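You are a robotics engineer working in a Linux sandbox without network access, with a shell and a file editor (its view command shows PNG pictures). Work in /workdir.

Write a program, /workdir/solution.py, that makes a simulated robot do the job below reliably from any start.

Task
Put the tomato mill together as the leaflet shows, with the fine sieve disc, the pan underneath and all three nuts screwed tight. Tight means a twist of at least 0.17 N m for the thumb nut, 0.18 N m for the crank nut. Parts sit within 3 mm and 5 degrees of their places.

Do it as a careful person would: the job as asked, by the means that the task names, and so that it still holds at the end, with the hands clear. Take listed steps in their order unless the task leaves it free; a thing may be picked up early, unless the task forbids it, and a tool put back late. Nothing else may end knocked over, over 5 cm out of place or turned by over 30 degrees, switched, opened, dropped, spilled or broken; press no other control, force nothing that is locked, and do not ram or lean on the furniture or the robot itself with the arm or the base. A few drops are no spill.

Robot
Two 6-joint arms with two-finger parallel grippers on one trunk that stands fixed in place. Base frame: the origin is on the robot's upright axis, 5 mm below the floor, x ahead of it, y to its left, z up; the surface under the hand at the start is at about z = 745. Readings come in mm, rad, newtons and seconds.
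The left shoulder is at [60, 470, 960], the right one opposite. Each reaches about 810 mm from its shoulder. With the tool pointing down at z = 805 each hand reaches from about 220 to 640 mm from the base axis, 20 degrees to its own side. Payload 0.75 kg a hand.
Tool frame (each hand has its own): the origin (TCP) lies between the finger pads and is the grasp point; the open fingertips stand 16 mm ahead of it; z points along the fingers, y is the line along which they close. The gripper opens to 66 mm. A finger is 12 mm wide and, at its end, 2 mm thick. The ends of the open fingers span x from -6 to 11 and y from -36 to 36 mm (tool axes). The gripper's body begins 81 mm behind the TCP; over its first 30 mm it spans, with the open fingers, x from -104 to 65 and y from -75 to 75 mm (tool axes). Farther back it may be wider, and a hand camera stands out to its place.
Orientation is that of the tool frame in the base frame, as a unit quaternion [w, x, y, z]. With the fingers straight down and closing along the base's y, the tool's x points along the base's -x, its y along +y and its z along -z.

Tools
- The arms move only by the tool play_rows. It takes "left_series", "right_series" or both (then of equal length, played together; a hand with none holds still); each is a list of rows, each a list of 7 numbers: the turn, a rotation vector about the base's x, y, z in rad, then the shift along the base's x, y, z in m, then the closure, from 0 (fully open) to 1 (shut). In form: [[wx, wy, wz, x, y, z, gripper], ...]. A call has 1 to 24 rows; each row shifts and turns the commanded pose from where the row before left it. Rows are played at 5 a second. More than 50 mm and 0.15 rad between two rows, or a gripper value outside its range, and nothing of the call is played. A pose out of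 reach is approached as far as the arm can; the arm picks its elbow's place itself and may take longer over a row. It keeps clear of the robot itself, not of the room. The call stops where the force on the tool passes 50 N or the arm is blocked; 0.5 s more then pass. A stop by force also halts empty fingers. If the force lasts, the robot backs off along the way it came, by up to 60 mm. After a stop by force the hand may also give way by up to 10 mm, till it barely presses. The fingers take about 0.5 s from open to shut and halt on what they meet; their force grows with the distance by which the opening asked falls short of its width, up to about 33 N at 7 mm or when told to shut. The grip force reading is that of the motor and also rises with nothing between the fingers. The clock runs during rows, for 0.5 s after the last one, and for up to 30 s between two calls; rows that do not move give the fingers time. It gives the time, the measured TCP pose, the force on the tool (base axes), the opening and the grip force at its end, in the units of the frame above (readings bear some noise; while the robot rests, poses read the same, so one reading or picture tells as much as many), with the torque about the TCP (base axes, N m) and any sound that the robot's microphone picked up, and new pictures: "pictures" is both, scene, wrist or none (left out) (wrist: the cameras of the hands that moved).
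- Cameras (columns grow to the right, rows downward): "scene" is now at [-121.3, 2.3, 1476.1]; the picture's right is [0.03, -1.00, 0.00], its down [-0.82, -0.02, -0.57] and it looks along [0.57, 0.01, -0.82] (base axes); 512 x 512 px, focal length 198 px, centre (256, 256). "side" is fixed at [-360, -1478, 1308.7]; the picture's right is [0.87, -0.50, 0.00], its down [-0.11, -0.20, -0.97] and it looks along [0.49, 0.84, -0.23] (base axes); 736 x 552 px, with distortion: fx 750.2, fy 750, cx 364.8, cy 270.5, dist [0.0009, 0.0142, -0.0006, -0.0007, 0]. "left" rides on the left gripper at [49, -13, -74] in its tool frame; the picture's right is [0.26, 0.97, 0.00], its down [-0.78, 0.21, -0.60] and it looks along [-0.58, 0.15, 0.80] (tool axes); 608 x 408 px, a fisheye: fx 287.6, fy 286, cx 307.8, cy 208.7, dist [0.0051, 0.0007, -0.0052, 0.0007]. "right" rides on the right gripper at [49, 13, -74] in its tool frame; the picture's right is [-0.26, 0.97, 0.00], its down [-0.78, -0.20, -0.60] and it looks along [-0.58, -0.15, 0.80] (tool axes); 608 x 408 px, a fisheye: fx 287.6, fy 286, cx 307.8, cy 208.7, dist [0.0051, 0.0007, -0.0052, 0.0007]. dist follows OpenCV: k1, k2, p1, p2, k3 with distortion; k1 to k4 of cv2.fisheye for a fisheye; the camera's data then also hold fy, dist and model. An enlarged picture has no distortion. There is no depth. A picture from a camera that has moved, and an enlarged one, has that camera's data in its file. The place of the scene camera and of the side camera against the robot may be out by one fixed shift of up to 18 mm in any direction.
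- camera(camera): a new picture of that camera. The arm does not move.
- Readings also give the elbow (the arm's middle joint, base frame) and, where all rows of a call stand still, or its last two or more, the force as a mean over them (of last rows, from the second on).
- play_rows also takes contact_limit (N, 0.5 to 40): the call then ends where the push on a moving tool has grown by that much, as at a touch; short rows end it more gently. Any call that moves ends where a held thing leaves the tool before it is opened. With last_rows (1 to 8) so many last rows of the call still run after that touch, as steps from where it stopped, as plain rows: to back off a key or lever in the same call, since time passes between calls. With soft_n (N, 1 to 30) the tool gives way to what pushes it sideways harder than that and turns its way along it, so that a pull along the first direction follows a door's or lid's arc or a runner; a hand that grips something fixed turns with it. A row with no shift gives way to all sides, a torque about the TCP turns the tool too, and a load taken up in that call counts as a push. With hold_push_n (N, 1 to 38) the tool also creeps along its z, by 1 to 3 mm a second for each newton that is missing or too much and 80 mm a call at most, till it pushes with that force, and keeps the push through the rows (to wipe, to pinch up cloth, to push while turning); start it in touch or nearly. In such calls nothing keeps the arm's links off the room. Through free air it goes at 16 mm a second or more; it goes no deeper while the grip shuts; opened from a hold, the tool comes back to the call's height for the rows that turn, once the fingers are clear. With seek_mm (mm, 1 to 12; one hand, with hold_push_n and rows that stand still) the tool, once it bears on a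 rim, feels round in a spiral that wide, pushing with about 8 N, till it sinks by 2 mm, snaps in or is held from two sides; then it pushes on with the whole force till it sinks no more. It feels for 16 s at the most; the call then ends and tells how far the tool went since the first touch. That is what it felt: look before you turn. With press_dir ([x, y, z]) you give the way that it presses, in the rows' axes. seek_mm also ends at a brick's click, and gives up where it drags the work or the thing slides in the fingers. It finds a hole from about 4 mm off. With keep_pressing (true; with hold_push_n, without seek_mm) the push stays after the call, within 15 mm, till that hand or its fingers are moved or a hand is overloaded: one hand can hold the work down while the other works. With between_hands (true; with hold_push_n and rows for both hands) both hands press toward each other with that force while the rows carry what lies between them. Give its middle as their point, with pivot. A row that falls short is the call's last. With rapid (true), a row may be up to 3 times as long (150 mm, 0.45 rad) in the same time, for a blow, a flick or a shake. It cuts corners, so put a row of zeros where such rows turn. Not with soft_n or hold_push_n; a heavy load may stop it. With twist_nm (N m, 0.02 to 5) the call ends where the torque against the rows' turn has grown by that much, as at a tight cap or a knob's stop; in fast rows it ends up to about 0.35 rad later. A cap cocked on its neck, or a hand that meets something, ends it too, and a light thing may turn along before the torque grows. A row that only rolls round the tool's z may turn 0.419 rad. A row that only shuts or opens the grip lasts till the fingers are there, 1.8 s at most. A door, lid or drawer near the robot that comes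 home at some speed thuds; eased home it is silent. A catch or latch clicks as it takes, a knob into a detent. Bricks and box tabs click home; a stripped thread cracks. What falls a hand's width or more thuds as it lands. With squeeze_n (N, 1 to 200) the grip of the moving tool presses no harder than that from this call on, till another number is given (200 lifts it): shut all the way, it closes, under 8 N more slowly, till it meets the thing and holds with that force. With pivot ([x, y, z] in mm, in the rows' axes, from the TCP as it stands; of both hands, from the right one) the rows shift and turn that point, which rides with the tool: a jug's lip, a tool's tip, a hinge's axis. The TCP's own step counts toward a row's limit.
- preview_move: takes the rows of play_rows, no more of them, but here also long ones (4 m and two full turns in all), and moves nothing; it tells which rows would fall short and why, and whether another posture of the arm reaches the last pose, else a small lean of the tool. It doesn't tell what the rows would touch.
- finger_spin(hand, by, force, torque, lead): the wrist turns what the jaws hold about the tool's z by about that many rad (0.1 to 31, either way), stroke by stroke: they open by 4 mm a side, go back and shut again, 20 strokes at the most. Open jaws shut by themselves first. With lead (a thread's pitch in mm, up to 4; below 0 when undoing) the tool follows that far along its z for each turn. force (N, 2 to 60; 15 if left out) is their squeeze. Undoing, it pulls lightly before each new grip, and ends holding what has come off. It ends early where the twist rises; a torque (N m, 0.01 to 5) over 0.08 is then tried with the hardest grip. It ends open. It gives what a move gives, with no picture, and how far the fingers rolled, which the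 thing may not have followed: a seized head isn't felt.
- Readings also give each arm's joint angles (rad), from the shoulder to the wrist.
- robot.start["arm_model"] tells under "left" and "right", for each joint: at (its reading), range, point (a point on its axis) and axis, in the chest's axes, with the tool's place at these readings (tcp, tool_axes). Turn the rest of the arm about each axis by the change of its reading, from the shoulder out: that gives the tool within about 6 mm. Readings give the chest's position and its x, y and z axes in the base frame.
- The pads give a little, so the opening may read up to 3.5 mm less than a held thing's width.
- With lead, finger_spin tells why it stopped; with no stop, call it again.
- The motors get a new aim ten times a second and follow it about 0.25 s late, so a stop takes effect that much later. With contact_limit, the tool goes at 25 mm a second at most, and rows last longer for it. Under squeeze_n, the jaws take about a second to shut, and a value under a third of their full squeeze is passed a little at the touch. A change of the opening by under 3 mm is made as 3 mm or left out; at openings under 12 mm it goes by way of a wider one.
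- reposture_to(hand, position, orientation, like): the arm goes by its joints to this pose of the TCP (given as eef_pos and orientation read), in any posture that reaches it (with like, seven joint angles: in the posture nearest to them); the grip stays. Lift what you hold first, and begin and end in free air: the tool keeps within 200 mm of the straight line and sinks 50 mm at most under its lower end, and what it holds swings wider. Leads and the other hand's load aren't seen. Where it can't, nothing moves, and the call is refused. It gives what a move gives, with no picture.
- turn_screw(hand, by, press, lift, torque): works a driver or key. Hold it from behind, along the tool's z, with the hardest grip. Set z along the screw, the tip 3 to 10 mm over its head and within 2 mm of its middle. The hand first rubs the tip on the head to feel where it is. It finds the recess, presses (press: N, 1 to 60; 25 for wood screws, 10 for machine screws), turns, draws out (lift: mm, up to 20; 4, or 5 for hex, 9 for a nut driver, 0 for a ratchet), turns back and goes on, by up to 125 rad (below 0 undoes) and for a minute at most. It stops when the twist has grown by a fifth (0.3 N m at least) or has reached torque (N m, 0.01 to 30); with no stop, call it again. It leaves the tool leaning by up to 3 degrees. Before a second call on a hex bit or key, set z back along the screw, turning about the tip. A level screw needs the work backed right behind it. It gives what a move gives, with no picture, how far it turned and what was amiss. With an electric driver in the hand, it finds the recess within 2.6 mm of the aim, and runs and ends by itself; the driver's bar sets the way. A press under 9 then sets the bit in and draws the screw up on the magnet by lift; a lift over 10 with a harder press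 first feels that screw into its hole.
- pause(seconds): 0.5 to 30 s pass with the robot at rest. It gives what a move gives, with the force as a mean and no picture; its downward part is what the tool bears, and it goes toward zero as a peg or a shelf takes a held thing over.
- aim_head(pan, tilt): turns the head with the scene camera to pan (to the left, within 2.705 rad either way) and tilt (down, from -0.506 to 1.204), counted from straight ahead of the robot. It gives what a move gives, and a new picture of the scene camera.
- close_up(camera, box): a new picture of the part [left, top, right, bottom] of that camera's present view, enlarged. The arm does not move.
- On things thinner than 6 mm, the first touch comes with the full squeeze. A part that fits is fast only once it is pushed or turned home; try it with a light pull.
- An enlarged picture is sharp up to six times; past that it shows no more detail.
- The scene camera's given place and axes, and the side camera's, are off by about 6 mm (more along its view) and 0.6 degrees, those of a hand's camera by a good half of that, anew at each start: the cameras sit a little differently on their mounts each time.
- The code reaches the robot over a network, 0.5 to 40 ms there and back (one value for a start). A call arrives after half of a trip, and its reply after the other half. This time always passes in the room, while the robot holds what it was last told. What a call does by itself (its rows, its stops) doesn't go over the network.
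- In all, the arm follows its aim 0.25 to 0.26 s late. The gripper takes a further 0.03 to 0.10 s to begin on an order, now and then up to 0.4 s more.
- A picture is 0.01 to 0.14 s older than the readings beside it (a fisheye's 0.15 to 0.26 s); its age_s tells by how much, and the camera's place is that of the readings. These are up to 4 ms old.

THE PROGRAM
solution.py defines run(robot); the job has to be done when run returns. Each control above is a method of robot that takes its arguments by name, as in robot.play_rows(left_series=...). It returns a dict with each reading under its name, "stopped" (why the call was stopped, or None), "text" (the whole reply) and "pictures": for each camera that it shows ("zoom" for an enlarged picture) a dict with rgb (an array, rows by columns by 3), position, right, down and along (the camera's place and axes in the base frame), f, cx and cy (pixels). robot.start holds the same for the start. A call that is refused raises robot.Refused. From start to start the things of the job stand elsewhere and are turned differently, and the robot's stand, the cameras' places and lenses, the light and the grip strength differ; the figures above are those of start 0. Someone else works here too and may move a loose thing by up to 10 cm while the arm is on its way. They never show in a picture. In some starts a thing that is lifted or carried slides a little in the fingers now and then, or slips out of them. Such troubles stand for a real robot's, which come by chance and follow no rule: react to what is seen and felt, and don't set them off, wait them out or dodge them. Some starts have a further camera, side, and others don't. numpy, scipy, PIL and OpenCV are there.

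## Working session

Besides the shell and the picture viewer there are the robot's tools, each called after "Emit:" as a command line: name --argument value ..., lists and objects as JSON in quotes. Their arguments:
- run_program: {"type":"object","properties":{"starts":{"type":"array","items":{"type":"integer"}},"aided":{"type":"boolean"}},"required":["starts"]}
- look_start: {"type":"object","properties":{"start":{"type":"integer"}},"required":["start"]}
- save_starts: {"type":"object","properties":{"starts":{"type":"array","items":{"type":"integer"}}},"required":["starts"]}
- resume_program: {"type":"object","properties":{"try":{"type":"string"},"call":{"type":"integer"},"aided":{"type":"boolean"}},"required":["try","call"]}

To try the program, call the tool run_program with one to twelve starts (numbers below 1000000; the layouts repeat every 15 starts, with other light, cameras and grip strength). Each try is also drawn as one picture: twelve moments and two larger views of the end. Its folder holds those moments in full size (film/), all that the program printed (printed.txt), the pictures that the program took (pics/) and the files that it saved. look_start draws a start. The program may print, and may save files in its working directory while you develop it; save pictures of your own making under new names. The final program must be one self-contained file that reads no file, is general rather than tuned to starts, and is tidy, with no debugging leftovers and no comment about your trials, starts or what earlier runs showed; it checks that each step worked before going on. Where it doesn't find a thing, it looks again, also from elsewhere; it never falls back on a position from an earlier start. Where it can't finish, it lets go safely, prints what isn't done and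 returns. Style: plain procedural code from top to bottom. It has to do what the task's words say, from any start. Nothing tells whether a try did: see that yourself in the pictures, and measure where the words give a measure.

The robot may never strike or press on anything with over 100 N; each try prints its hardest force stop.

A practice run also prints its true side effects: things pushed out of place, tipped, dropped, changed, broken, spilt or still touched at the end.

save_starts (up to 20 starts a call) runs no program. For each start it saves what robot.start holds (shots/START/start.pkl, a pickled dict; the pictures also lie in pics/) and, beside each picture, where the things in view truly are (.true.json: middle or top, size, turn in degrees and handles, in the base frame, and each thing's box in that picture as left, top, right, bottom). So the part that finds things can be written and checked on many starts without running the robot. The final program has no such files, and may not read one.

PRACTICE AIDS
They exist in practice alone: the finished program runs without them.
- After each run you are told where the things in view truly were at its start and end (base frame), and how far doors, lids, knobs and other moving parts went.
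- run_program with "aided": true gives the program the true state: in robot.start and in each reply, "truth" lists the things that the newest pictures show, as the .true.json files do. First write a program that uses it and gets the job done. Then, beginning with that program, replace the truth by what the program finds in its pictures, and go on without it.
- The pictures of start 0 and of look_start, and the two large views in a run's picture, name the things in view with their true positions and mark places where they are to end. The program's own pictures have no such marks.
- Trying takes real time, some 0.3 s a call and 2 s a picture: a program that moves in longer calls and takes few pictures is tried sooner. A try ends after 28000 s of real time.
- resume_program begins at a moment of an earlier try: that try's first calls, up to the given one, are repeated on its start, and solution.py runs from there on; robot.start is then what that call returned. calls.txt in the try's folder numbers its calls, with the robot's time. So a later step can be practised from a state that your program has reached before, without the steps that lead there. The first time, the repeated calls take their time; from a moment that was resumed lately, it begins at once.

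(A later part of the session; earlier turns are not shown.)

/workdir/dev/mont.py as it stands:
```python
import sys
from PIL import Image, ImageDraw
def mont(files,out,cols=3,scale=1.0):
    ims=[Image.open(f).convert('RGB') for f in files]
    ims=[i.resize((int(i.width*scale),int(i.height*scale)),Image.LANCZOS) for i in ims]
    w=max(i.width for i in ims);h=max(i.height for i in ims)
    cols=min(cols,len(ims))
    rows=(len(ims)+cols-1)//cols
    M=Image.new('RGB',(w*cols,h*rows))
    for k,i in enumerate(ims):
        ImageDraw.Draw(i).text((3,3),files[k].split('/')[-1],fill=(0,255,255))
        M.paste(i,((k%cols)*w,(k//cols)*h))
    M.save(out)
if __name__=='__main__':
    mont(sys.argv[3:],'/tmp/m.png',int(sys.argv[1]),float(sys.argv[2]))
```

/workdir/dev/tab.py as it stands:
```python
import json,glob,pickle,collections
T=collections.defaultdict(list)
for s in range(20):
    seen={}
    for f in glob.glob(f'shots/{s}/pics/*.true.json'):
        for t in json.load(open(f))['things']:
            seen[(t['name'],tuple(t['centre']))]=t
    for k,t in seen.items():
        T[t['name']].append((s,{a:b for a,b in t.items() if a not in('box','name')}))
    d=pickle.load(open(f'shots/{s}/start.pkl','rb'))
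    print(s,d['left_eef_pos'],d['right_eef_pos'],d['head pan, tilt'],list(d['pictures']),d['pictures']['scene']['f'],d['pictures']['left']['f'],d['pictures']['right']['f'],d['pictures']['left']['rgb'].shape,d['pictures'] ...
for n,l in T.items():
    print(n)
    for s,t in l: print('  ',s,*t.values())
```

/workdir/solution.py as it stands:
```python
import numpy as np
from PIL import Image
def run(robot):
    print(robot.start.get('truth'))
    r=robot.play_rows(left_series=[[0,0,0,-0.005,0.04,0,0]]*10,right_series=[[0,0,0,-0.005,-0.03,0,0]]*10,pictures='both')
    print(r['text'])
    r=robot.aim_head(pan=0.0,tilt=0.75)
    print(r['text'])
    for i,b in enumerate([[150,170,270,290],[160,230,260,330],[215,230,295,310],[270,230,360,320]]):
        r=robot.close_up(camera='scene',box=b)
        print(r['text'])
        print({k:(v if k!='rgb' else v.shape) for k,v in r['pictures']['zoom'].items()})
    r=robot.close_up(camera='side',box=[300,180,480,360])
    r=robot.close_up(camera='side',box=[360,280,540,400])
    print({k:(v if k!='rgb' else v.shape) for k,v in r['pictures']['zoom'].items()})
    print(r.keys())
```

View /tmp/m.png

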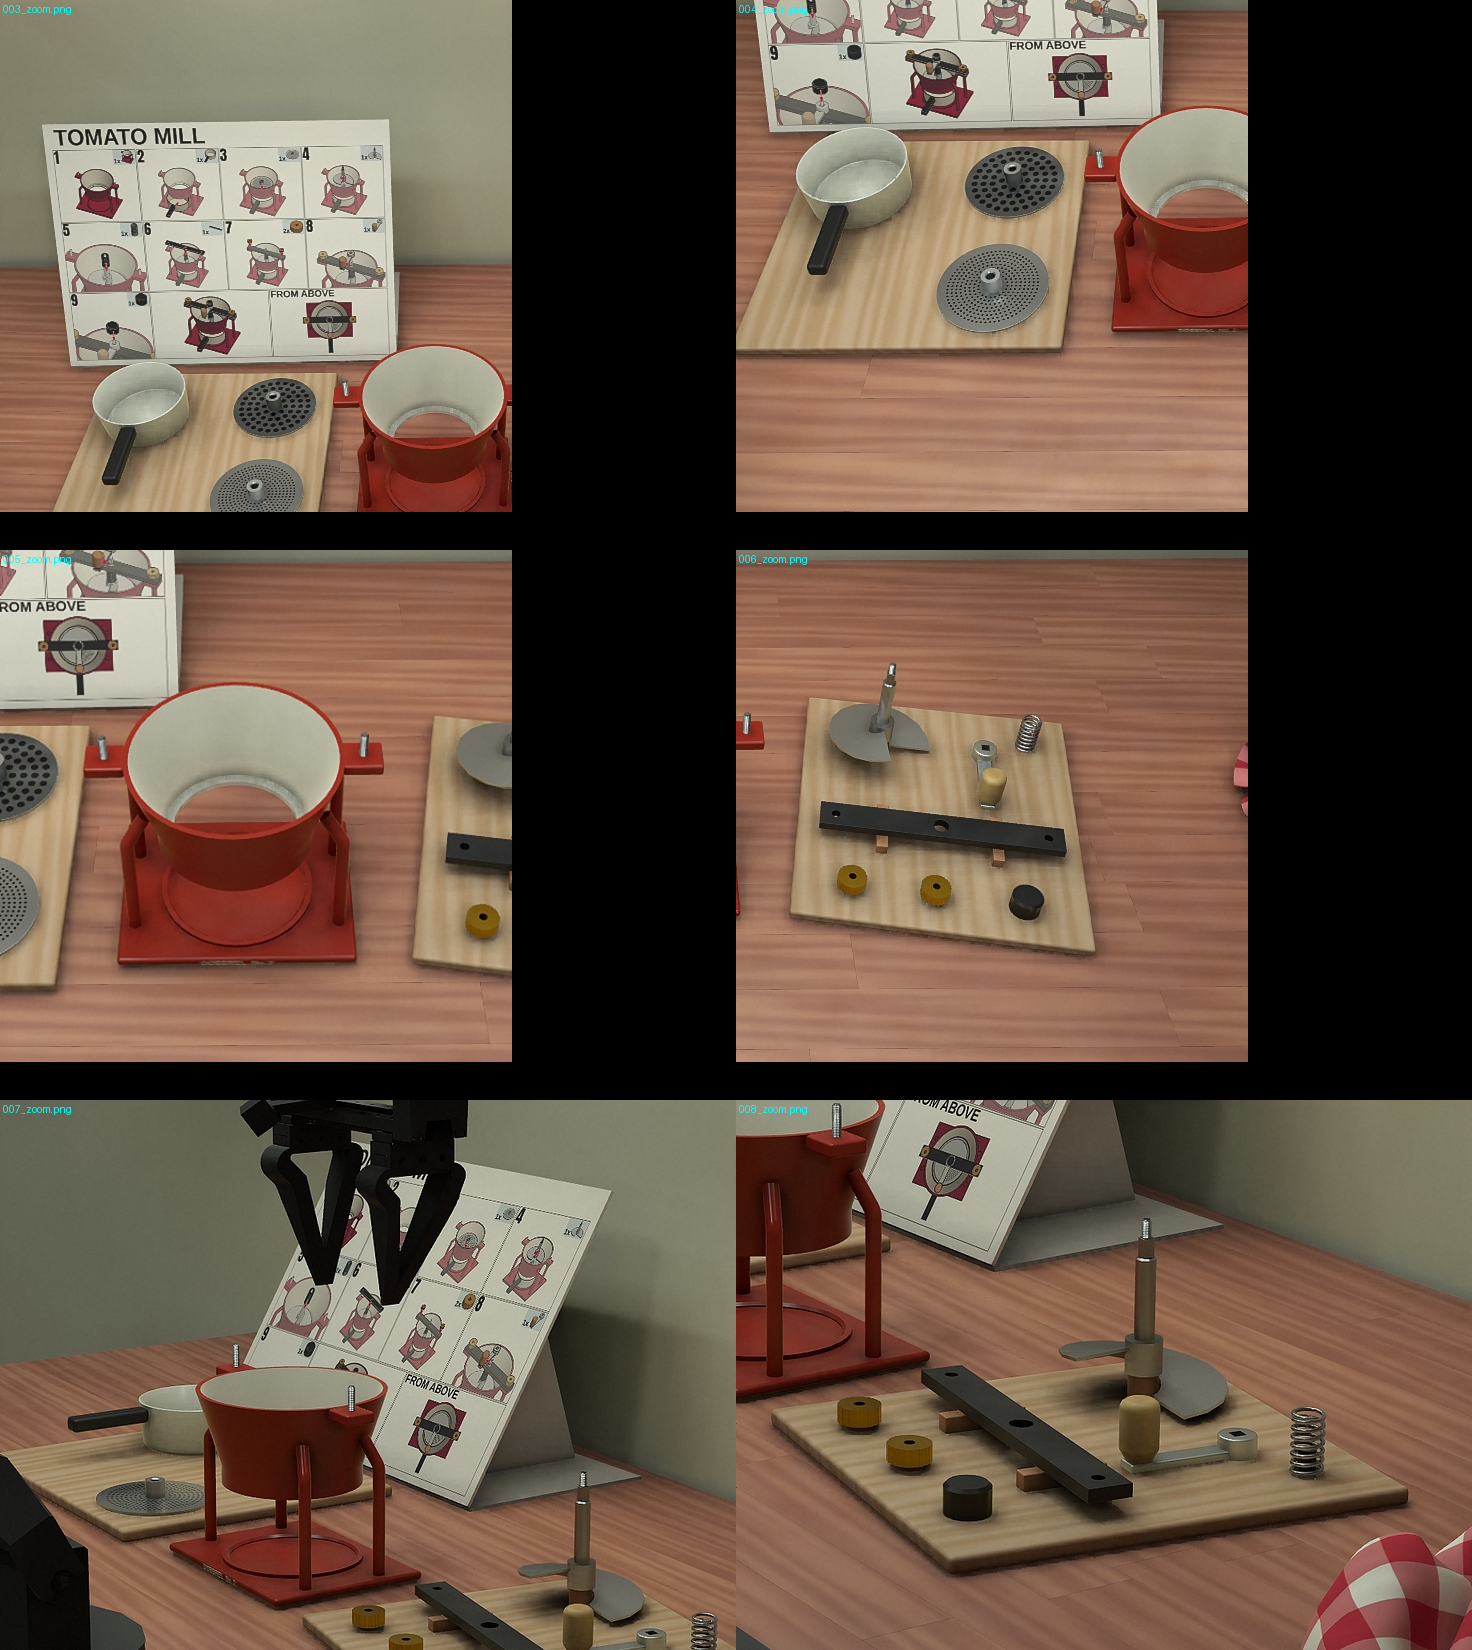

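```bash
cd /workdir; cat > dev/log.py <<'E'
import pickle as _pk, time as _tm
class _Log:
    def __init__(s, robot):
        s._r=robot; s.start=robot.start; s.Refused=robot.Refused; s.log=[('start',{},s._strip(robot.start))]; s.n=0
    def _strip(s,r):
        d={k:v for k,v in r.items() if k!='pictures'}
        d['pictures']={c:{k:v for k,v in p.items() if k!='rgb'} for c,p in (r.get('pictures') or {}).items()}
        return d
    def __getattr__(s,name):
        f=getattr(s._r,name)
        def g(**kw):
            s.n+=1
            try:
                r=f(**kw)
            except s.Refused as e:
                s.log.append((name,kw,{'refused':str(e)})); raise
            s.log.append((name,kw,s._strip(r)))
            return r
        return g
    def save(s):
        _pk.dump(s.log,open('log.pkl','wb'))
def run(robot):
    R=_Log(robot)
    t=_tm.time()
    try:
        main(R)
    finally:
        R.save(); print('real',round(_tm.time()-t),'cpu',round(_tm.process_time()))
E
cat > dev/base0.py <<'E'
import numpy as np, cv2
from scipy.spatial.transform import Rotation as Rot
np.set_printoptions(precision=2,suppress=True,linewidth=160)
DOWN=np.diag([-1.,1,-1])
S={}
def rz(a): return Rot.from_rotvec([0,0,a]).as_matrix()
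def ry(a): return Rot.from_rotvec([0,a,0]).as_matrix()
def rx(a): return Rot.from_rotvec([a,0,0]).as_matrix()
def pose(r,h):
    w,x,y,z=r[h+'_orientation']
    return np.array(r[h+'_eef_pos'],float),Rot.from_quat([x,y,z,w]).as_matrix()
def init(robot):
    S['robot']=robot; S['r']=robot.start
    for h in('left','right'):
        S[h]=dict(zip('pR',pose(robot.start,h)),g=0.0)
def go(h,p=None,R=None,g=None,step=40,pic=None,hold=0,**kw):
    c=S[h]; p=c['p'] if p is None else np.array(p,float); R=c['R'] if R is None else R; g=c['g'] if g is None else g
    w=Rot.from_matrix(R@c['R'].T).as_rotvec(); d=p-c['p']
    n=max(1,int(np.ceil(max(np.linalg.norm(d)/step,np.linalg.norm(w)/0.14))))
    rows=[[*(w/n),*(d/n/1000),g]]*n+[[0,0,0,0,0,0,g]]*hold
    rows=[[float(x) for x in r] for r in rows]
    for i in range(0,len(rows),24):
        k=dict(kw)
        if pic and i+24>=len(rows): k['pictures']=pic
        r=S['robot'].play_rows(**{h+'_series':rows[i:i+24]},**k)
        if r['stopped']: print('STOP',r['stopped']); break
    c.update(p=p,R=R,g=g); S['r']=r
    q,Q=pose(r,h)
    print(S['robot'].n,h,'cmd',p,'err',q-p,np.degrees(Rot.from_matrix(Q@R.T).as_rotvec()),'F',r[h+'_ft_force'],'gap',r[h+'_finger_gap'])
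    return r
def project(c,P):
    P=np.atleast_2d(P)-c['position']
    x,y,z=P@c['right'],P@c['down'],P@c['along']
    if c.get('model')=='fisheye':
        r=np.hypot(x,y);t=np.arctan2(r,z);k=c['dist']
        td=t*(1+k[0]*t**2+k[1]*t**4+k[2]*t**6+k[3]*t**8)
        return np.c_[c['cx']+c['f']*td*x/np.maximum(r,1e-9),c['cy']+c['fy']*td*y/np.maximum(r,1e-9)]
    return np.c_[c['cx']+c['f']*x/z,c['cy']+c.get('fy',c['f'])*y/z]
def zoom(h,c,P,w):
    u,v=project(c,P)[0]
    hh=w*408/608
    u=np.clip(u,w/2,608-w/2);v=np.clip(v,hh/2,408-hh/2)
    r=S['robot'].close_up(camera=h,box=[int(u-w/2),int(v-hh/2),int(u+w/2),int(v+hh/2)])
    z=r['pictures']['zoom']
    print(S['robot'].n,'zoom',[int(u-w/2),int(v-hh/2),int(u+w/2),int(v+hh/2)],r['text'],{k:(v if k!='rgb' else v.shape) for k,v in z.items()})
    return z
E
cat > dev/e1.py <<'E'
def main(robot):
    init(robot)
    go('right',[300,-350,1050],DOWN)
    go('left',[350,280,1050],DOWN)
    r=go('left',[560,280,960],ry(-0.5)@DOWN,pic='wrist',hold=2)
    for b in ([150,60,300,160],[300,60,450,160],[150,160,300,260],[300,160,450,260],[150,260,300,360],[300,260,450,360]):
        z=robot.close_up(camera='left',box=b)
        print(z['text'],{k:(v if k!='rgb' else v.shape) for k,v in z['pictures']['zoom'].items()})
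    print({k:(v if k!='rgb' else v.shape) for k,v in r['pictures']['left'].items()})
    z=robot.close_up(camera='left',box=[0,0,608,408])
    print(z['text'],{k:(v if k!='rgb' else v.shape) for k,v in z['pictures']['zoom'].items()})
    z=robot.close_up(camera='left',box=[150,50,450,350])
    print(z['text'],{k:(v if k!='rgb' else v.shape) for k,v in z['pictures']['zoom'].items()})
E
cat dev/base0.py dev/e1.py dev/log.py > solution.py
```

```text
(no output)
```

Emit:
run_program --starts '[0]' --aided true

```text
start 0: the program ran to its end; ended at 6 s after 11 calls; force stops 0; side effects: none; picture: runs/004_start0/film.png
truly, at the start (base frame, mm): mill frame middle [499.0, 21.0, 828.0], turned -89.0 degrees; catch pan middle [554.0, 367.0, 778.0], turned -89.0 degrees; fine sieve disc middle [475.0, 216.0, 765.0], turned -89.0 degrees; paddle rotor middle [616.0, -200.0, 809.0], turned -99.0 degrees; coil spring middle [619.0, -335.0, 771.0], turned -99.0 degrees; cross bar middle [510.0, -236.0, 768.0], turned -99.0 degrees; crank middle [578.0, -290.0, 774.0], turned -99.0 degrees; thumb nut middle [460.0, -156.0, 761.0], turned -99.0 degrees; thumb nut middle [449.0, -222.0, 761.0], turned -99.0 degrees; crank nut middle [438.0, -292.0, 763.0], turned -99.0 degrees; crank board middle [542.0, -241.0, 758.0], turned -99.0 degrees
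truly, at the end (base frame, mm): mill frame middle [499.0, 21.0, 828.0], turned -89.0 degrees; catch pan middle [554.0, 367.0, 778.0], turned -89.0 degrees; fine sieve disc middle [475.0, 216.0, 765.0], turned -89.0 degrees; paddle rotor middle [616.0, -200.0, 809.0], turned -99.0 degrees; coil spring middle [619.0, -335.0, 771.0], turned -99.0 degrees; cross bar middle [510.0, -236.0, 768.0], turned -99.0 degrees; crank middle [578.0, -290.0, 774.0], turned -99.0 degrees; thumb nut middle [460.0, -156.0, 761.0], turned -99.0 degrees; thumb nut middle [449.0, -222.0, 761.0], turned -99.0 degrees; crank nut middle [438.0, -292.0, 763.0], turned -99.0 degrees; pan board middle [541.0, 292.0, 750.0], turned -89.0 degrees; coarse sieve disc middle [610.0, 218.0, 766.0], turned -89.0 degrees; mill leaflet middle [792.0, 288.0, 878.0], turned -88.0 degrees; crank board middle [542.0, -241.0, 758.0], turned -99.0 degrees; checked towel middle [517.0, -588.0, 767.0], its own corners [[489.0, -580.0, 746.0], [610.0, -531.0, 746.0], [622.0, -621.0, 746.0], [375.0, -690.0, 746.0]], 23% lying open
  269. , 1001.5]), 'right': array([-0.22,  0.97, -0.12]), 'down': array([0.41, 0.21, 0.89]), 'along': array([ 0.88,  0.14, -0.44]), 'f': 928.8, 'cx': 633.4, 'cy': 683.9, 'age_s': 0.215, 'rgb': (608, 608, 3)}
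3.36 times; it has an f, cx and cy of its own {'position': array([ 477.6,  269. , 1001.5]), 'right': array([-0.22,  0.97, -0.12]), 'down': array([0.41, 0.21, 0.89]), 'along': array([ 0.88,  0.14, -0.44]), 'f': 966.0, 'cx': 28.6, 'cy': 691.4, 'age_s': 0.235, 'rgb': (608, 608, 3)}
3.58 times; it has an f, cx and cy of its own {'position': array([ 477.6,  269. , 1001.5]), 'right': array([-0.22,  0.97, -0.12]), 'down': array([0.41, 0.2 , 0.89]), 'along': array([ 0.88,  0.14, -0.44]), 'f': 1029.4, 'cx': 635.7, 'cy': 298.5, 'age_s': 0.245, 'rgb': (608, 608, 3)}
3.69 times; it has an f, cx and cy of its own {'position': array([ 477.6,  269. , 1001.5]), 'right': array([-0.22,  0.97, -0.12]), 'down': array([0.41, 0.2 , 0.89]), 'along': array([ 0.88,  0.14, -0.44]), 'f': 1062.6, 'cx': 29.0, 'cy': 298.3, 'age_s': 0.232, 'rgb': (608, 608, 3)}
3.22 times; it has an f, cx and cy of its own {'position': array([ 477.6,  269. , 1001.5]), 'right': array([-0.22,  0.97, -0.12]), 'down': array([0.41, 0.2 , 0.89]), 'along': array([ 0.88,  0.14, -0.44]), 'f': 925.0, 'cx': 633.2, 'cy': -85.6, 'age_s': 0.242, 'rgb': (608, 608, 3)}
3.35 times; it has an f, cx and cy of its own {'position': array([ 477.6,  269.1, 1001.5]), 'right': array([-0.22,  0.97, -0.12]), 'down': array([0.41, 0.2 , 0.89]), 'along': array([ 0.88,  0.14, -0.44]), 'f': 962.6, 'cx': 28.4, 'cy': -93.6, 'age_s': 0.229, 'rgb': (608, 608, 3)}
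{'position': array([ 477.6,  269. , 1001.5]), 'right': array([-0.22,  0.97, -0.12]), 'down': array([0.41, 0.21, 0.89]), 'along': array([ 0.88,  0.14, -0.44]), 'f': 287.6, 'cx': 307.8, 'cy': 208.7, 'fy': 286.0, 'dist': array([ 0.01,  0.  , -0.01,  0.  ]), 'model': 'fisheye', 'age_s': 0.238, 'rgb': (408, 608, 3)}
0.49 times; it has an f, cx and cy of its own {'position': array([ 477.6,  269.1, 1001.5]), 'right': array([-0.22,  0.97, -0.12]), 'down': array([0.41, 0.2 , 0.89]), 'along': array([ 0.88,  0.14, -0.44]), 'f': 141.8, 'cx': 303.8, 'cy': 303.8, 'age_s': 0.239, 'rgb': (608, 608, 3)}
1.62 times; it has an f, cx and cy of its own {'position': array([ 477.6,  269.1, 1001.5]), 'right': array([-0.22,  0.97, -0.12]), 'down': array([0.41, 0.2 , 0.89]), 'along': array([ 0.88,  0.14, -0.44]), 'f': 464.7, 'cx': 323.4, 'cy': 325.8, 'age_s': 0.226, 'rgb': (608, 608, 3)}
real 8 cpu 0
```

```bash
cd /workdir; head -3 runs/004_start0/printed.txt; ls runs/004_start0; python3 - <<'E'
from PIL import Image
import glob
for f in glob.glob('runs/004_start0/pics/*.png'):
    if 'zoom' in f or '003_left' in f:
        Image.open(f).rotate(180).save('/tmp/r_'+f.split('/')[-1])
E
python3 dev/mont.py 3 0.8 /tmp/r_003_left.png /tmp/r_009_zoom.png /tmp/r_008_zoom.png /tmp/r_010_zoom.png  /tmp/r_007_zoom.png /tmp/r_006_zoom.png /tmp/r_011_zoom.png /tmp/r_005_zoom.png /tmp/r_004_zoom.png
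```

```text
1 right cmd [ 300. -350. 1050.] err [-1.4  0.6  3.8] [ 0.    0.46 -0.11] F [6.7, 4.1, 3.2] gap 66.1
2 left cmd [ 350.  280. 1050.] err [ 1.2 -1.4  0.2] [-0.11  0.92  0.23] F [8.8, -4.9, 4.2] gap 66.1
3 left cmd [560. 280. 960.] err [-5.6  1.4 -0.1] [-0.3   0.99 -0.67] F [-9.0, 4.7, 0.0] gap 66.1
calls.txt
film
film.png
log.pkl
pics
printed.txt
solution.pyTraceback (most recent call last):
  File "/workdir/dev/mont.py", line 15, in <module>
    mont(sys.argv[3:],'/tmp/m.png',int(sys.argv[1]),float(sys.argv[2]))
    ~~~~^^^^^^^^^^^^^^^^^^^^^^^^^^^^^^^^^^^^^^^^^^^^^^^^^^^^^^^^^^^^^^^
  File "/workdir/dev/mont.py", line 4, in mont
    ims=[Image.open(f).convert('RGB') for f in files]
         ~~~~~~~~~~^^^
    fp = builtins.open(filename, "rb")
FileNotFoundError: [Errno 2] No such file or directory: '/tmp/r_004_zoom.png'
```

View /tmp/m.png

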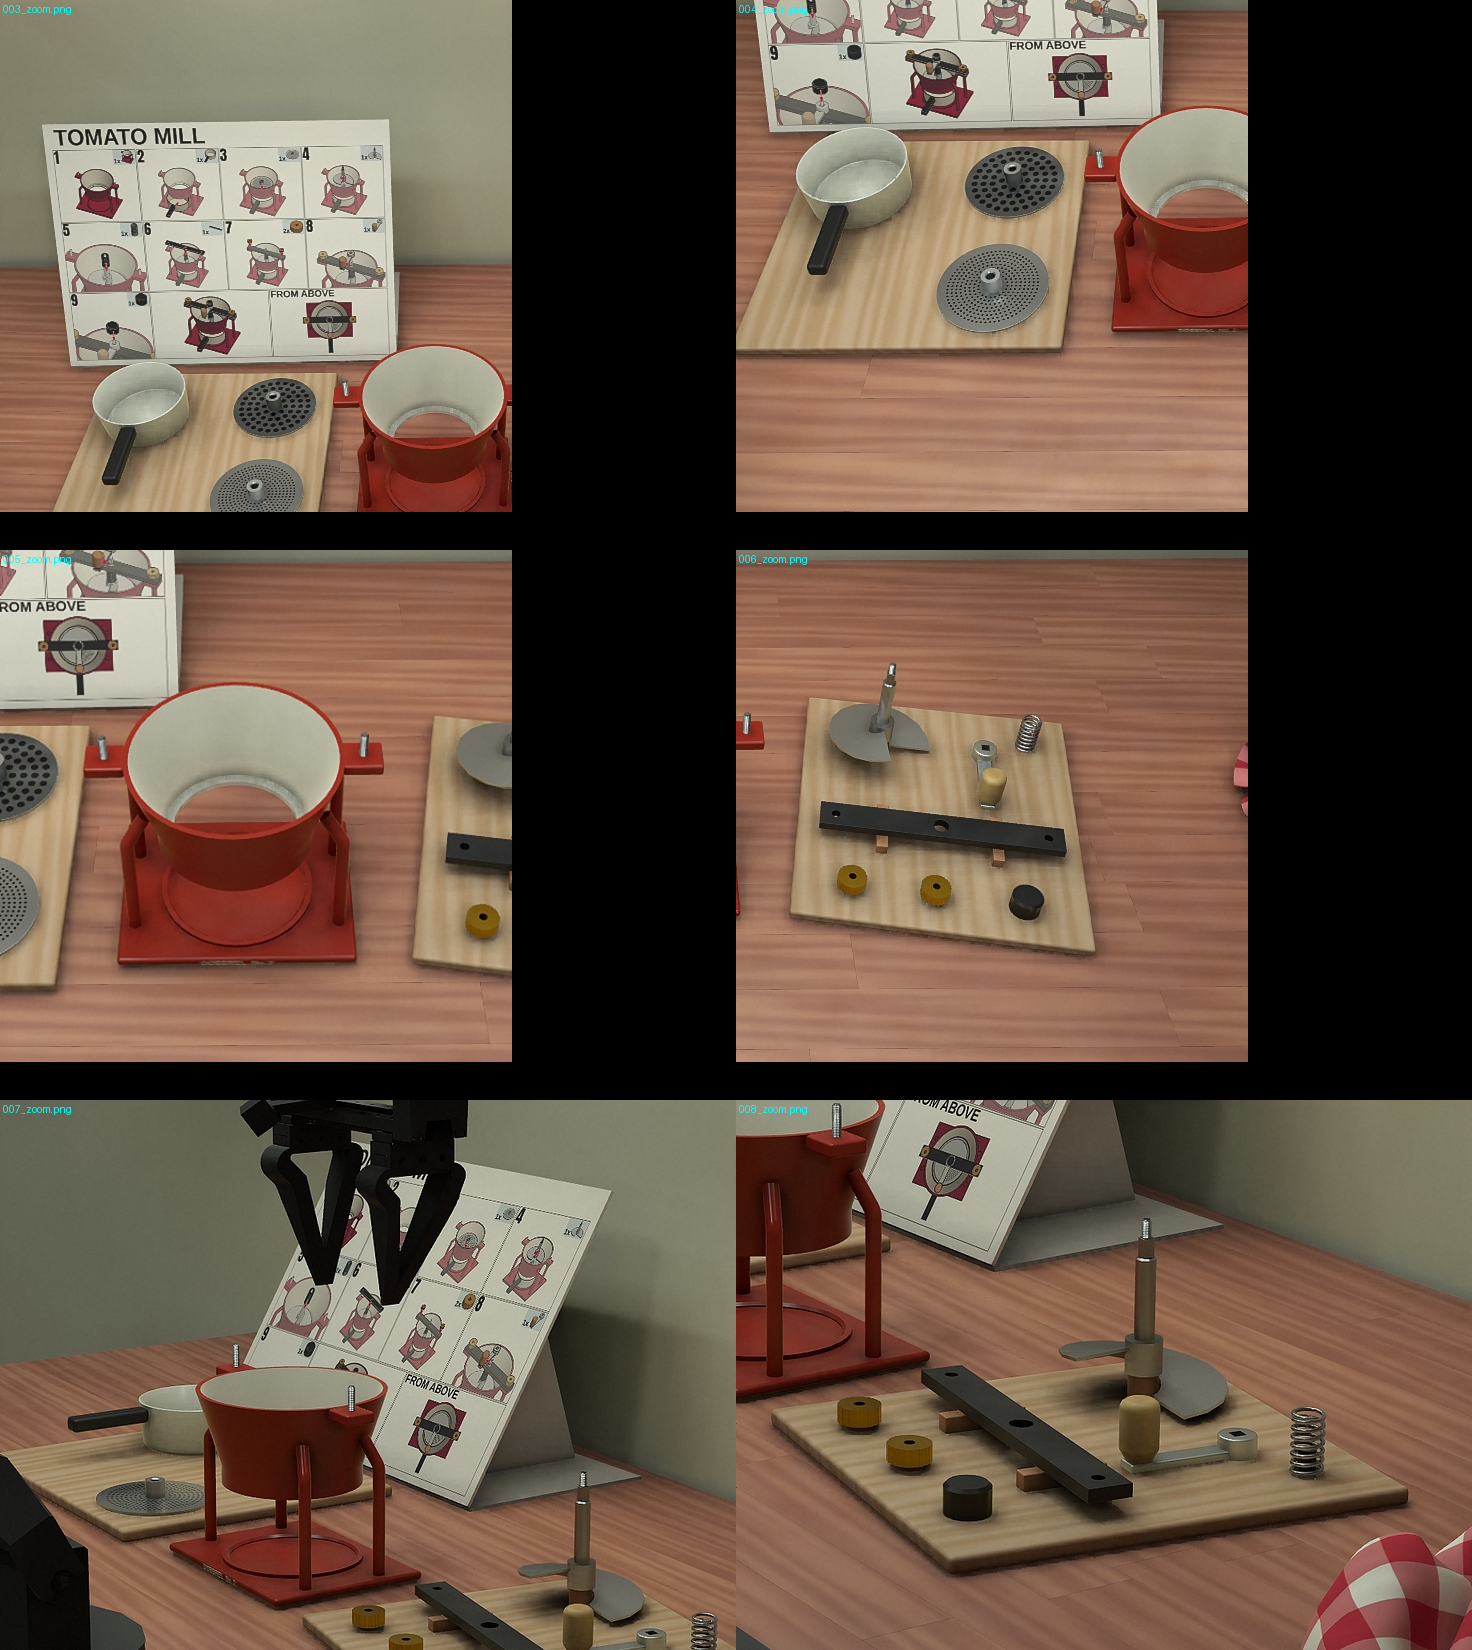

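```bash
cd /workdir; ls runs/004_start0/pics/*.png; cat runs/004_start0/calls.txt; python3 dev/mont.py 3 0.75 /tmp/r_003_left.png /tmp/r_010_zoom.png /tmp/r_009_zoom.png /tmp/r_011_zoom.png  /tmp/r_008_zoom.png /tmp/r_007_zoom.png
```

```text
runs/004_start0/pics/000_left.png
runs/004_start0/pics/000_right.png
runs/004_start0/pics/000_scene.png
runs/004_start0/pics/000_side.png
runs/004_start0/pics/003_left.png
runs/004_start0/pics/005_zoom.png
runs/004_start0/pics/006_zoom.png
runs/004_start0/pics/007_zoom.png
runs/004_start0/pics/008_zoom.png
runs/004_start0/pics/009_zoom.png
runs/004_start0/pics/010_zoom.png
runs/004_start0/pics/011_zoom.png
runs/004_start0/pics/012_zoom.png
1 1.6 s play_rows
2 3.3 s play_rows
3 5.4 s play_rows
4 5.4 s close_up
5 5.4 s close_up
6 5.4 s close_up
7 5.5 s close_up
8 5.5 s close_up
9 5.5 s close_up
10 5.5 s close_up
11 5.5 s close_up
```

View /tmp/m.png

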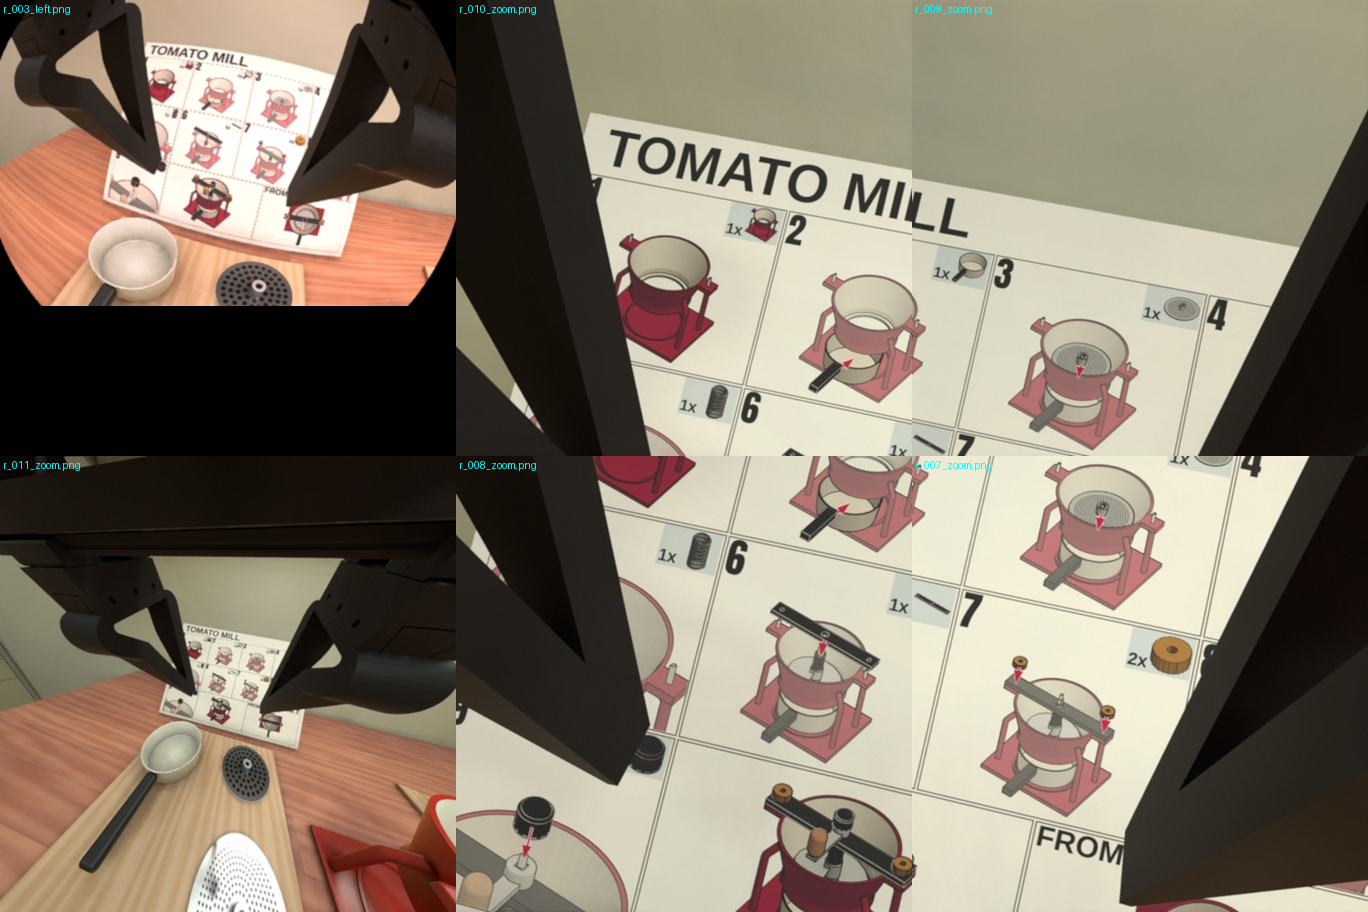

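```bash
cd /workdir
cat > dev/e2.py <<'E'
def main(robot):
    init(robot)
    go('right',[260,-470,1080],DOWN)
    go('left',[260,470,1080],DOWN)
    c=robot.start['pictures']['side']
    for P in ([499,21,870],[499,21,790],[499,-60,890],[554,367,778],[475,216,765],[616,-200,809],[600,-310,771],[510,-236,768],[449,-222,761]):
        u,v=project(c,P)[0]
        robot.close_up(camera='side',box=[int(u-61),int(v-46),int(u+61),int(v+46)])
    rng=np.random.default_rng(0)
    for h,sg in(('right',-1),('left',1)):
        for i in range(45):
            p=np.array([rng.uniform(380,600),sg*rng.uniform(-100,380),rng.uniform(960,1020)])
            if sg*p[1]>220 : p[2]=rng.uniform(900,1000)
            yaw=rng.uniform(-1.0,1.0)-sg*0.4
            R=rz(yaw)@ry(rng.uniform(-0.25,0.25))@rx(rng.uniform(-0.2,0.2))@DOWN
            if i%2: R=rz(yaw)@DOWN
            go(h,p,R,hold=2)
            robot.close_up(camera=h,box=[104,4,504,404])
        go(h,[260,sg*470,1080],DOWN)
E
cat dev/base0.py dev/e2.py dev/log.py > solution.py
```

```text
(no output)
```

Emit:
run_program --starts '[0,15]' --aided true

```text
start 0: the program ran to its end; ended at 228 s after 193 calls; force stops 0; side effects: none; picture: runs/005_start0/film.png
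truly, at the start (base frame, mm): mill frame middle [499.0, 21.0, 828.0], turned -89.0 degrees; catch pan middle [554.0, 367.0, 778.0], turned -89.0 degrees; fine sieve disc middle [475.0, 216.0, 765.0], turned -89.0 degrees; paddle rotor middle [616.0, -200.0, 809.0], turned -99.0 degrees; coil spring middle [619.0, -335.0, 771.0], turned -99.0 degrees; cross bar middle [510.0, -236.0, 768.0], turned -99.0 degrees; crank middle [578.0, -290.0, 774.0], turned -99.0 degrees; thumb nut middle [460.0, -156.0, 761.0], turned -99.0 degrees; thumb nut middle [449.0, -222.0, 761.0], turned -99.0 degrees; crank nut middle [438.0, -292.0, 763.0], turned -99.0 degrees; crank board middle [542.0, -241.0, 758.0], turned -99.0 degrees
truly, at the end (base frame, mm): mill frame middle [499.0, 21.0, 828.0], turned -89.0 degrees; catch pan middle [554.0, 367.0, 778.0], turned -89.0 degrees; fine sieve disc middle [475.0, 216.0, 765.0], turned -89.0 degrees; paddle rotor middle [616.0, -200.0, 809.0], turned -99.0 degrees; coil spring middle [619.0, -335.0, 771.0], turned -99.0 degrees; cross bar middle [510.0, -236.0, 768.0], turned -99.0 degrees; crank middle [578.0, -290.0, 774.0], turned -99.0 degrees; thumb nut middle [460.0, -156.0, 761.0], turned -99.0 degrees; thumb nut middle [449.0, -222.0, 761.0], turned -99.0 degrees; crank nut middle [438.0, -292.0, 763.0], turned -99.0 degrees
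 gap 66.1
151 left cmd [ 533.06   -6.17 1018.31] err [-69.16 133.57  -0.81] [-1.16  1.34 -1.94] F [-2.9, 3.7, -0.2] gap 66.1
153 left cmd [487.03 128.45 975.5 ] err [-72.93 131.55  -7.5 ] [ 0.54  2.89 -2.1 ] F [10.5, -6.8, 0.7] gap 66.1
155 left cmd [529.12  77.03 994.54] err [-74.42 131.87  -2.84] [-1.16  1.67 -2.23] F [-12.9, 6.9, -4.0] gap 66.1
157 left cmd [416.25 320.93 904.83] err [-74.35 131.87  -2.03] [-0.35  2.94 -2.09] F [8.1, -1.1, -0.7] gap 66.1
159 left cmd [513.47  -8.04 967.06] err [-73.37 132.94  -2.86] [-0.89  1.25 -2.27] F [-13.9, 10.3, -4.3] gap 66.1
161 left cmd [396.53 164.5  971.51] err [-73.13 130.    -4.01] [ 0.47  2.78 -2.4 ] F [8.3, -5.5, 1.1] gap 66.1
163 left cmd [467.63  41.16 976.63] err [-73.33 132.84  -3.23] [-0.21  2.13 -2.1 ] F [-8.1, 7.4, -2.4] gap 66.1
165 left cmd [ 458.18  205.96 1000.55] err [-71.88 131.14  -5.55] [-0.71  2.3  -2.29] F [9.4, -4.4, 1.7] gap 66.1
167 left cmd [510.22  63.36 978.19] err [-75.22 132.74  -2.89] [-1.09  1.7  -2.35] F [-9.0, 7.5, -2.8] gap 66.1
169 left cmd [ 464.22  171.57 1019.15] err [-72.72 130.03  -6.05] [-0.24  2.56 -2.55] F [9.3, -5.7, 2.1] gap 66.1
171 left cmd [572.55 352.02 901.21] err [-74.25 131.08   0.49] [-0.79  1.67 -2.28] F [-0.6, 0.1, 4.3] gap 66.1
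173 left cmd [577.49 361.12 951.52] err [-75.49 131.38  -3.12] [-1.37  0.74 -2.58] F [-10.3, -0.6, -2.4] gap 66.1
175 left cmd [ 585.54  111.06 1006.41] err [-74.34 132.54  -5.01] [-0.4   1.52 -2.45] F [-11.5, 4.8, -3.9] gap 66.1
177 left cmd [506.37 -31.36 960.82] err [-74.67 131.26  -4.32] [-0.49  1.68 -2.5 ] F [-11.5, 10.9, -3.5] gap 66.1
179 left cmd [451.31 244.28 999.95] err [-70.91 131.72  -4.45] [-1.42  1.21 -2.1 ] F [9.5, -2.0, 0.0] gap 66.1
181 left cmd [413.5   -4.33 985.94] err [-75.6  133.53  -3.14] [-0.76  1.54 -2.37] F [-6.5, 8.6, -3.1] gap 66.1
183 left cmd [571.05  51.68 990.48] err [-72.75 133.82  -3.48] [-0.8   1.17 -1.86] F [-15.9, 8.3, -5.8] gap 66.1
185 left cmd [441.79 250.74 989.99] err [-73.09 129.86  -4.49] [-0.87  2.59 -2.32] F [9.1, -2.3, 2.3] gap 66.1
187 left cmd [430.9  212.37 975.88] err [-73.1  132.23  -1.98] [-1.05  1.21 -2.58] F [5.8, -2.4, 2.1] gap 66.1
189 left cmd [ 505.    201.66 1013.73] err [-75.3  131.34  -2.13] [ 0.11  2.46 -2.45] F [-7.2, 2.4, -3.8] gap 66.1
191 left cmd [396.82 156.43 969.94] err [-73.52 133.27  -2.74] [-0.49  1.31 -2.77] F [7.1, -5.6, 1.4] gap 66.1
193 left cmd [ 260.  470. 1080.] err [-73.2 128.2  -1.2] [-2.29  0.8  -2.29] F [-1.9, -2.4, -4.1] gap 66.1
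real 174 cpu 2

start 15: the program ran to its end; ended at 229 s after 193 calls; force stops 0; side effects: none; picture: runs/005_start15/film.png
truly, at the start (base frame, mm): mill frame middle [499.0, 21.0, 828.0], turned -89.0 degrees; catch pan middle [554.0, 367.0, 778.0], turned -89.0 degrees; fine sieve disc middle [475.0, 216.0, 765.0], turned -89.0 degrees; paddle rotor middle [616.0, -200.0, 809.0], turned -99.0 degrees; coil spring middle [619.0, -335.0, 771.0], turned -99.0 degrees; cross bar middle [510.0, -236.0, 768.0], turned -99.0 degrees; crank middle [578.0, -290.0, 774.0], turned -99.0 degrees; thumb nut middle [460.0, -156.0, 761.0], turned -99.0 degrees; thumb nut middle [449.0, -222.0, 761.0], turned -99.0 degrees; crank nut middle [438.0, -292.0, 763.0], turned -99.0 degrees; crank board middle [542.0, -241.0, 758.0], turned -99.0 degrees; pan board middle [541.0, 292.0, 750.0], turned -89.0 degrees; coarse sieve disc middle [610.0, 218.0, 766.0], turned -89.0 degrees
truly, at the end (base frame, mm): mill frame middle [499.0, 21.0, 828.0], turned -89.0 degrees; catch pan middle [554.0, 367.0, 778.0], turned -89.0 degrees; fine sieve disc middle [475.0, 216.0, 765.0], turned -89.0 degrees; paddle rotor middle [616.0, -200.0, 809.0], turned -99.0 degrees; coil spring middle [619.0, -335.0, 771.0], turned -99.0 degrees; cross bar middle [510.0, -236.0, 768.0], turned -99.0 degrees; crank middle [578.0, -290.0, 774.0], turned -99.0 degrees; thumb nut middle [460.0, -156.0, 761.0], turned -99.0 degrees; thumb nut middle [449.0, -222.0, 761.0], turned -99.0 degrees; crank nut middle [438.0, -292.0, 763.0], turned -99.0 degrees
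ap 66.1
151 left cmd [ 533.06   -6.17 1018.31] err [-71.96 129.47  -1.11] [-1.29  0.92 -2.54] F [1.6, -1.5, 3.1] gap 66.1
153 left cmd [487.03 128.45 975.5 ] err [-73.53 131.05  -8.1 ] [ 0.6   2.98 -1.94] F [10.7, -7.5, 0.6] gap 66.1
155 left cmd [529.12  77.03 994.54] err [-74.02 131.67  -2.74] [-1.06  1.42 -2.11] F [-13.2, 8.3, -4.2] gap 66.1
157 left cmd [416.25 320.93 904.83] err [-73.85 129.27  -2.13] [-0.47  2.48 -2.25] F [8.1, -0.5, -2.1] gap 66.1
159 left cmd [513.47  -8.04 967.06] err [-70.67 132.34  -2.16] [-0.68  1.09 -2.28] F [-13.9, 11.1, -3.0] gap 66.1
161 left cmd [396.53 164.5  971.51] err [-72.03 129.4   -3.41] [ 0.31  2.75 -2.15] F [7.5, -5.6, -0.2] gap 66.1
163 left cmd [467.63  41.16 976.63] err [-74.93 133.54  -1.23] [-0.4   1.59 -2.22] F [-7.5, 8.3, -3.5] gap 66.1
165 left cmd [ 458.18  205.96 1000.55] err [-72.68 129.44  -6.85] [-0.75  2.07 -2.18] F [10.0, -3.9, 1.6] gap 66.1
167 left cmd [510.22  63.36 978.19] err [-74.22 131.84  -2.19] [-0.88  1.55 -2.36] F [-9.8, 6.7, -2.6] gap 66.1
169 left cmd [ 464.22  171.57 1019.15] err [-73.42 128.03  -5.15] [-0.27  2.46 -2.33] F [10.0, -4.8, 2.1] gap 66.1
171 left cmd [572.55 352.02 901.21] err [-74.25 129.98   1.09] [-0.92  1.59 -2.41] F [-0.9, 0.5, 2.4] gap 66.1
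173 left cmd [577.49 361.12 951.52] err [-75.09 129.28  -1.92] [-1.24  0.64 -2.81] F [-10.3, -1.2, -2.6] gap 66.1
175 left cmd [ 585.54  111.06 1006.41] err [-76.24 130.44  -4.21] [-0.5   1.07 -2.31] F [-11.0, 4.4, -4.6] gap 66.1
177 left cmd [506.37 -31.36 960.82] err [-77.27 131.46  -2.62] [-0.41  1.54 -2.61] F [-11.4, 11.0, -3.9] gap 66.1
179 left cmd [451.31 244.28 999.95] err [-71.71 129.12  -3.85] [-1.27  0.64 -2.19] F [9.5, -2.3, 0.0] gap 66.1
181 left cmd [413.5   -4.33 985.94] err [-76.4  132.13  -3.14] [-0.64  1.52 -2.38] F [-6.7, 7.5, -3.1] gap 66.1
183 left cmd [571.05  51.68 990.48] err [-72.95 133.82  -3.88] [-0.94  0.84 -1.84] F [-14.7, 8.2, -4.8] gap 66.1
185 left cmd [441.79 250.74 989.99] err [-74.89 128.66  -2.29] [-1.04  2.4  -2.21] F [8.4, -2.5, 1.1] gap 66.1
187 left cmd [430.9  212.37 975.88] err [-73.5  131.13  -0.28] [-1.12  0.83 -2.13] F [3.3, -1.6, 2.5] gap 66.1
189 left cmd [ 505.    201.66 1013.73] err [-74.8  130.14  -1.73] [-0.22  2.12 -2.19] F [-8.8, 3.4, -2.9] gap 66.1
191 left cmd [396.82 156.43 969.94] err [-73.52 131.57  -2.34] [-0.11  0.77 -2.6 ] F [5.7, -5.5, 0.1] gap 66.1
193 left cmd [ 260.  470. 1080.] err [-73.3 127.4  -0.7] [-2.18  0.46 -2.18] F [-1.5, -2.2, -6.0] gap 66.1
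real 178 cpu 2
```

```bash
cd /workdir; head -14 runs/005_start0/printed.txt; python3 - <<'E'
import pickle,re
L=pickle.load(open('runs/005_start0/log.pkl','rb'))
for i,(n,k,r) in enumerate(L):
    ex=[l for l in r['text'].split('\n') if not re.match(r'(time_s|left_|right_|chest|head|.*times; it|.*joints allow)',l)]
    if ex or r['stopped']: print(i,n,r['stopped'],ex, r.get('left_eef_pos'), r.get('right_eef_pos'),r.get('left_joint angles'))
E
ls runs/005_start0/pics | head -30 | tr '\n' ' '; python3 dev/mont.py 2 1 $(ls runs/005_start0/pics/*zoom.png | sed -n '1p;2p;4p;6p')
```

```text
1 right cmd [ 260. -470. 1080.] err [ 0.3 -0.4  5.5] [ 0.46  0.   -0.34] F [6.2, 0.5, 2.9] gap 66.1
2 left cmd [ 260.  470. 1080.] err [ 0.4 -1.1  5.7] [-0.8   0.    0.23] F [5.7, 0.6, 2.6] gap 66.1
12 right cmd [520.13 -29.5  962.46] err [-25.23 -44.4    7.84] [-1.96 -0.79  2.91] F [-3.8, -3.3, 1.0] gap 66.1
14 right cmd [ 513.46 -250.16  993.51] err [-26.66 -43.14   2.79] [0.2  1.04 2.99] F [14.4, 6.2, 2.3] gap 66.1
16 right cmd [ 387.39 -250.23  986.32] err [-26.09 -43.57   8.98] [-0.49  0.27  3.42] F [7.6, 5.2, 2.1] gap 66.1
18 right cmd [ 386.23   40.34 1000.24] err [-25.93 -47.24  10.36] [-0.2  -0.8   3.14] F [-5.7, -7.9, -2.3] gap 66.1
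20 right cmd [ 599.39 -370.8   965.05] err [-30.79 -49.7   10.75] [0.16 0.4  2.89] F [-12.8, -1.0, -0.8] gap 66.1
22 right cmd [ 538.73 -152.17  978.61] err [-27.03 -48.13   9.99] [-0.52 -0.33  3.41] F [-14.0, -9.3, -4.3] gap 66.1
24 right cmd [ 458.71 -174.33  979.31] err [-25.41 -48.67   4.09] [-0.7   0.66  2.86] F [10.7, 8.3, 1.7] gap 66.1
26 right cmd [575.86  -9.04 997.39] err [ -73.46 -116.26    4.31] [-1.86 -2.55 27.04] F [-4.8, -4.2, -0.6] gap 66.1
28 right cmd [ 432.66 -320.71  933.61] err [ -74.96 -114.49    4.59] [-2.37 -4.95 26.04] F [9.5, 0.4, 0.3] gap 66.1
30 right cmd [430.74  75.03 984.27] err [ -76.94 -116.83    3.33] [-1.19 -2.55 27.03] F [-8.6, -14.4, -4.8] gap 66.1
32 right cmd [ 445.71 -222.56  994.21] err [ -75.31 -114.74    3.29] [-4.71 -4.07 25.91] F [8.5, 3.6, 1.1] gap 66.1
34 right cmd [ 583.97 -111.38 1017.28] err [ -74.27 -115.32    3.12] [ 1.07 -2.38 26.27] F [-13.2, -7.9, -5.0] gap 66.1
12 play_rows None ['right hand out of reach, approached as far as the arm can: row 13 (row 13: the arm is stretched; short by 15.0 mm and 0.017 rad)'] [260.0, 469.2, 1086.1] [494.9, -73.9, 970.3] [-0.012, -0.522, 0.0, 1.972, 0.016, 1.691, -0.007]
18 play_rows None ['right hand out of reach, approached as far as the arm can: row 8 (row 8: the arm is stretched; short by 4.0 mm and 0.0 rad)'] [260.0, 469.2, 1086.1] [360.3, -6.9, 1010.6] [-0.012, -0.522, 0.0, 1.972, 0.016, 1.691, -0.009]
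26 play_rows None ['right hand out of reach, approached as far as the arm can: row 5 (row 5: the arm is stretched; short by 7.0 mm and 0.035 rad)'] [260.0, 469.2, 1086.1] [502.4, -125.3, 1001.7] [-0.012, -0.522, 0.0, 1.972, 0.016, 1.691, -0.009]
40 play_rows None ['right hand out of reach, approached as far as the arm can: row 9 (row 9: the arm is stretched; short by 5.0 mm and 0.017 rad)'] [260.0, 469.2, 1086.1] [479.9, -132.0, 1009.7] [-0.012, -0.522, 0.0, 1.972, 0.016, 1.691, -0.009]
103 play_rows None ['left hand out of reach, approached as far as the arm can: row 12 (row 12: the arm is stretched; short by 15.0 mm and 0.017 rad)'] [505.6, 87.4, 1015.4] [147.5, -694.3, 1080.6] [0.723, 0.922, 0.0, 0.244, -0.038, 1.792, 0.478]
115 play_rows None ['left hand out of reach, approached as far as the arm can: row 9 (row 9: the arm is stretched; short by 14.0 mm and 0.035 rad)'] [418.1, 41.7, 1007.7] [147.4, -694.4, 1080.7] [0.934, 0.93, 0.0, 0.253, -0.176, 1.936, 0.269]
119 play_rows None ['left hand out of reach, approached as far as the arm can: row 5 (row 5: the arm is stretched; short by 33.0 mm and 0.07 rad)'] [455.3, 93.5, 994.6] [147.4, -694.4, 1080.7] [0.796, 0.958, 0.0, 0.241, -0.103, 2.009, -0.497]
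131 play_rows None ['left hand out of reach, approached as far as the arm can: row 6 (row 6: the arm is stretched; short by 38.0 mm and 0.105 rad)'] [467.9, 54.3, 983.2] [147.3, -694.4, 1080.7] [0.738, 0.988, 0.0, 0.229, 0.175, 1.834, 0.457]
151 play_rows None ['left hand out of reach, approached as far as the arm can: row 6 (row 6: the arm is stretched; short by 16.0 mm and 0.07 rad)'] [463.9, 127.4, 1017.5] [147.3, -694.4, 1080.7] [0.73, 0.922, 0.0, 0.232, -0.08, 2.086, 0.599]
000_left.json 000_left.png 000_right.json 000_right.png 000_scene.json 000_scene.png 000_side.json 000_side.png 003_zoom.json 003_zoom.png 004_zoom.json 004_zoom.png 005_zoom.json 005_zoom.png 006_zoom.json 006_zoom.png 007_zoom.json 007_zoom.png 008_zoom.json 008_zoom.png 009_zoom.json 009_zoom.png 010_zoom.json 010_zoom.png 011_zoom.json 011_zoom.png 014_zoom.json 014_zoom.png 016_zoom.json 016_zoom.png 
```

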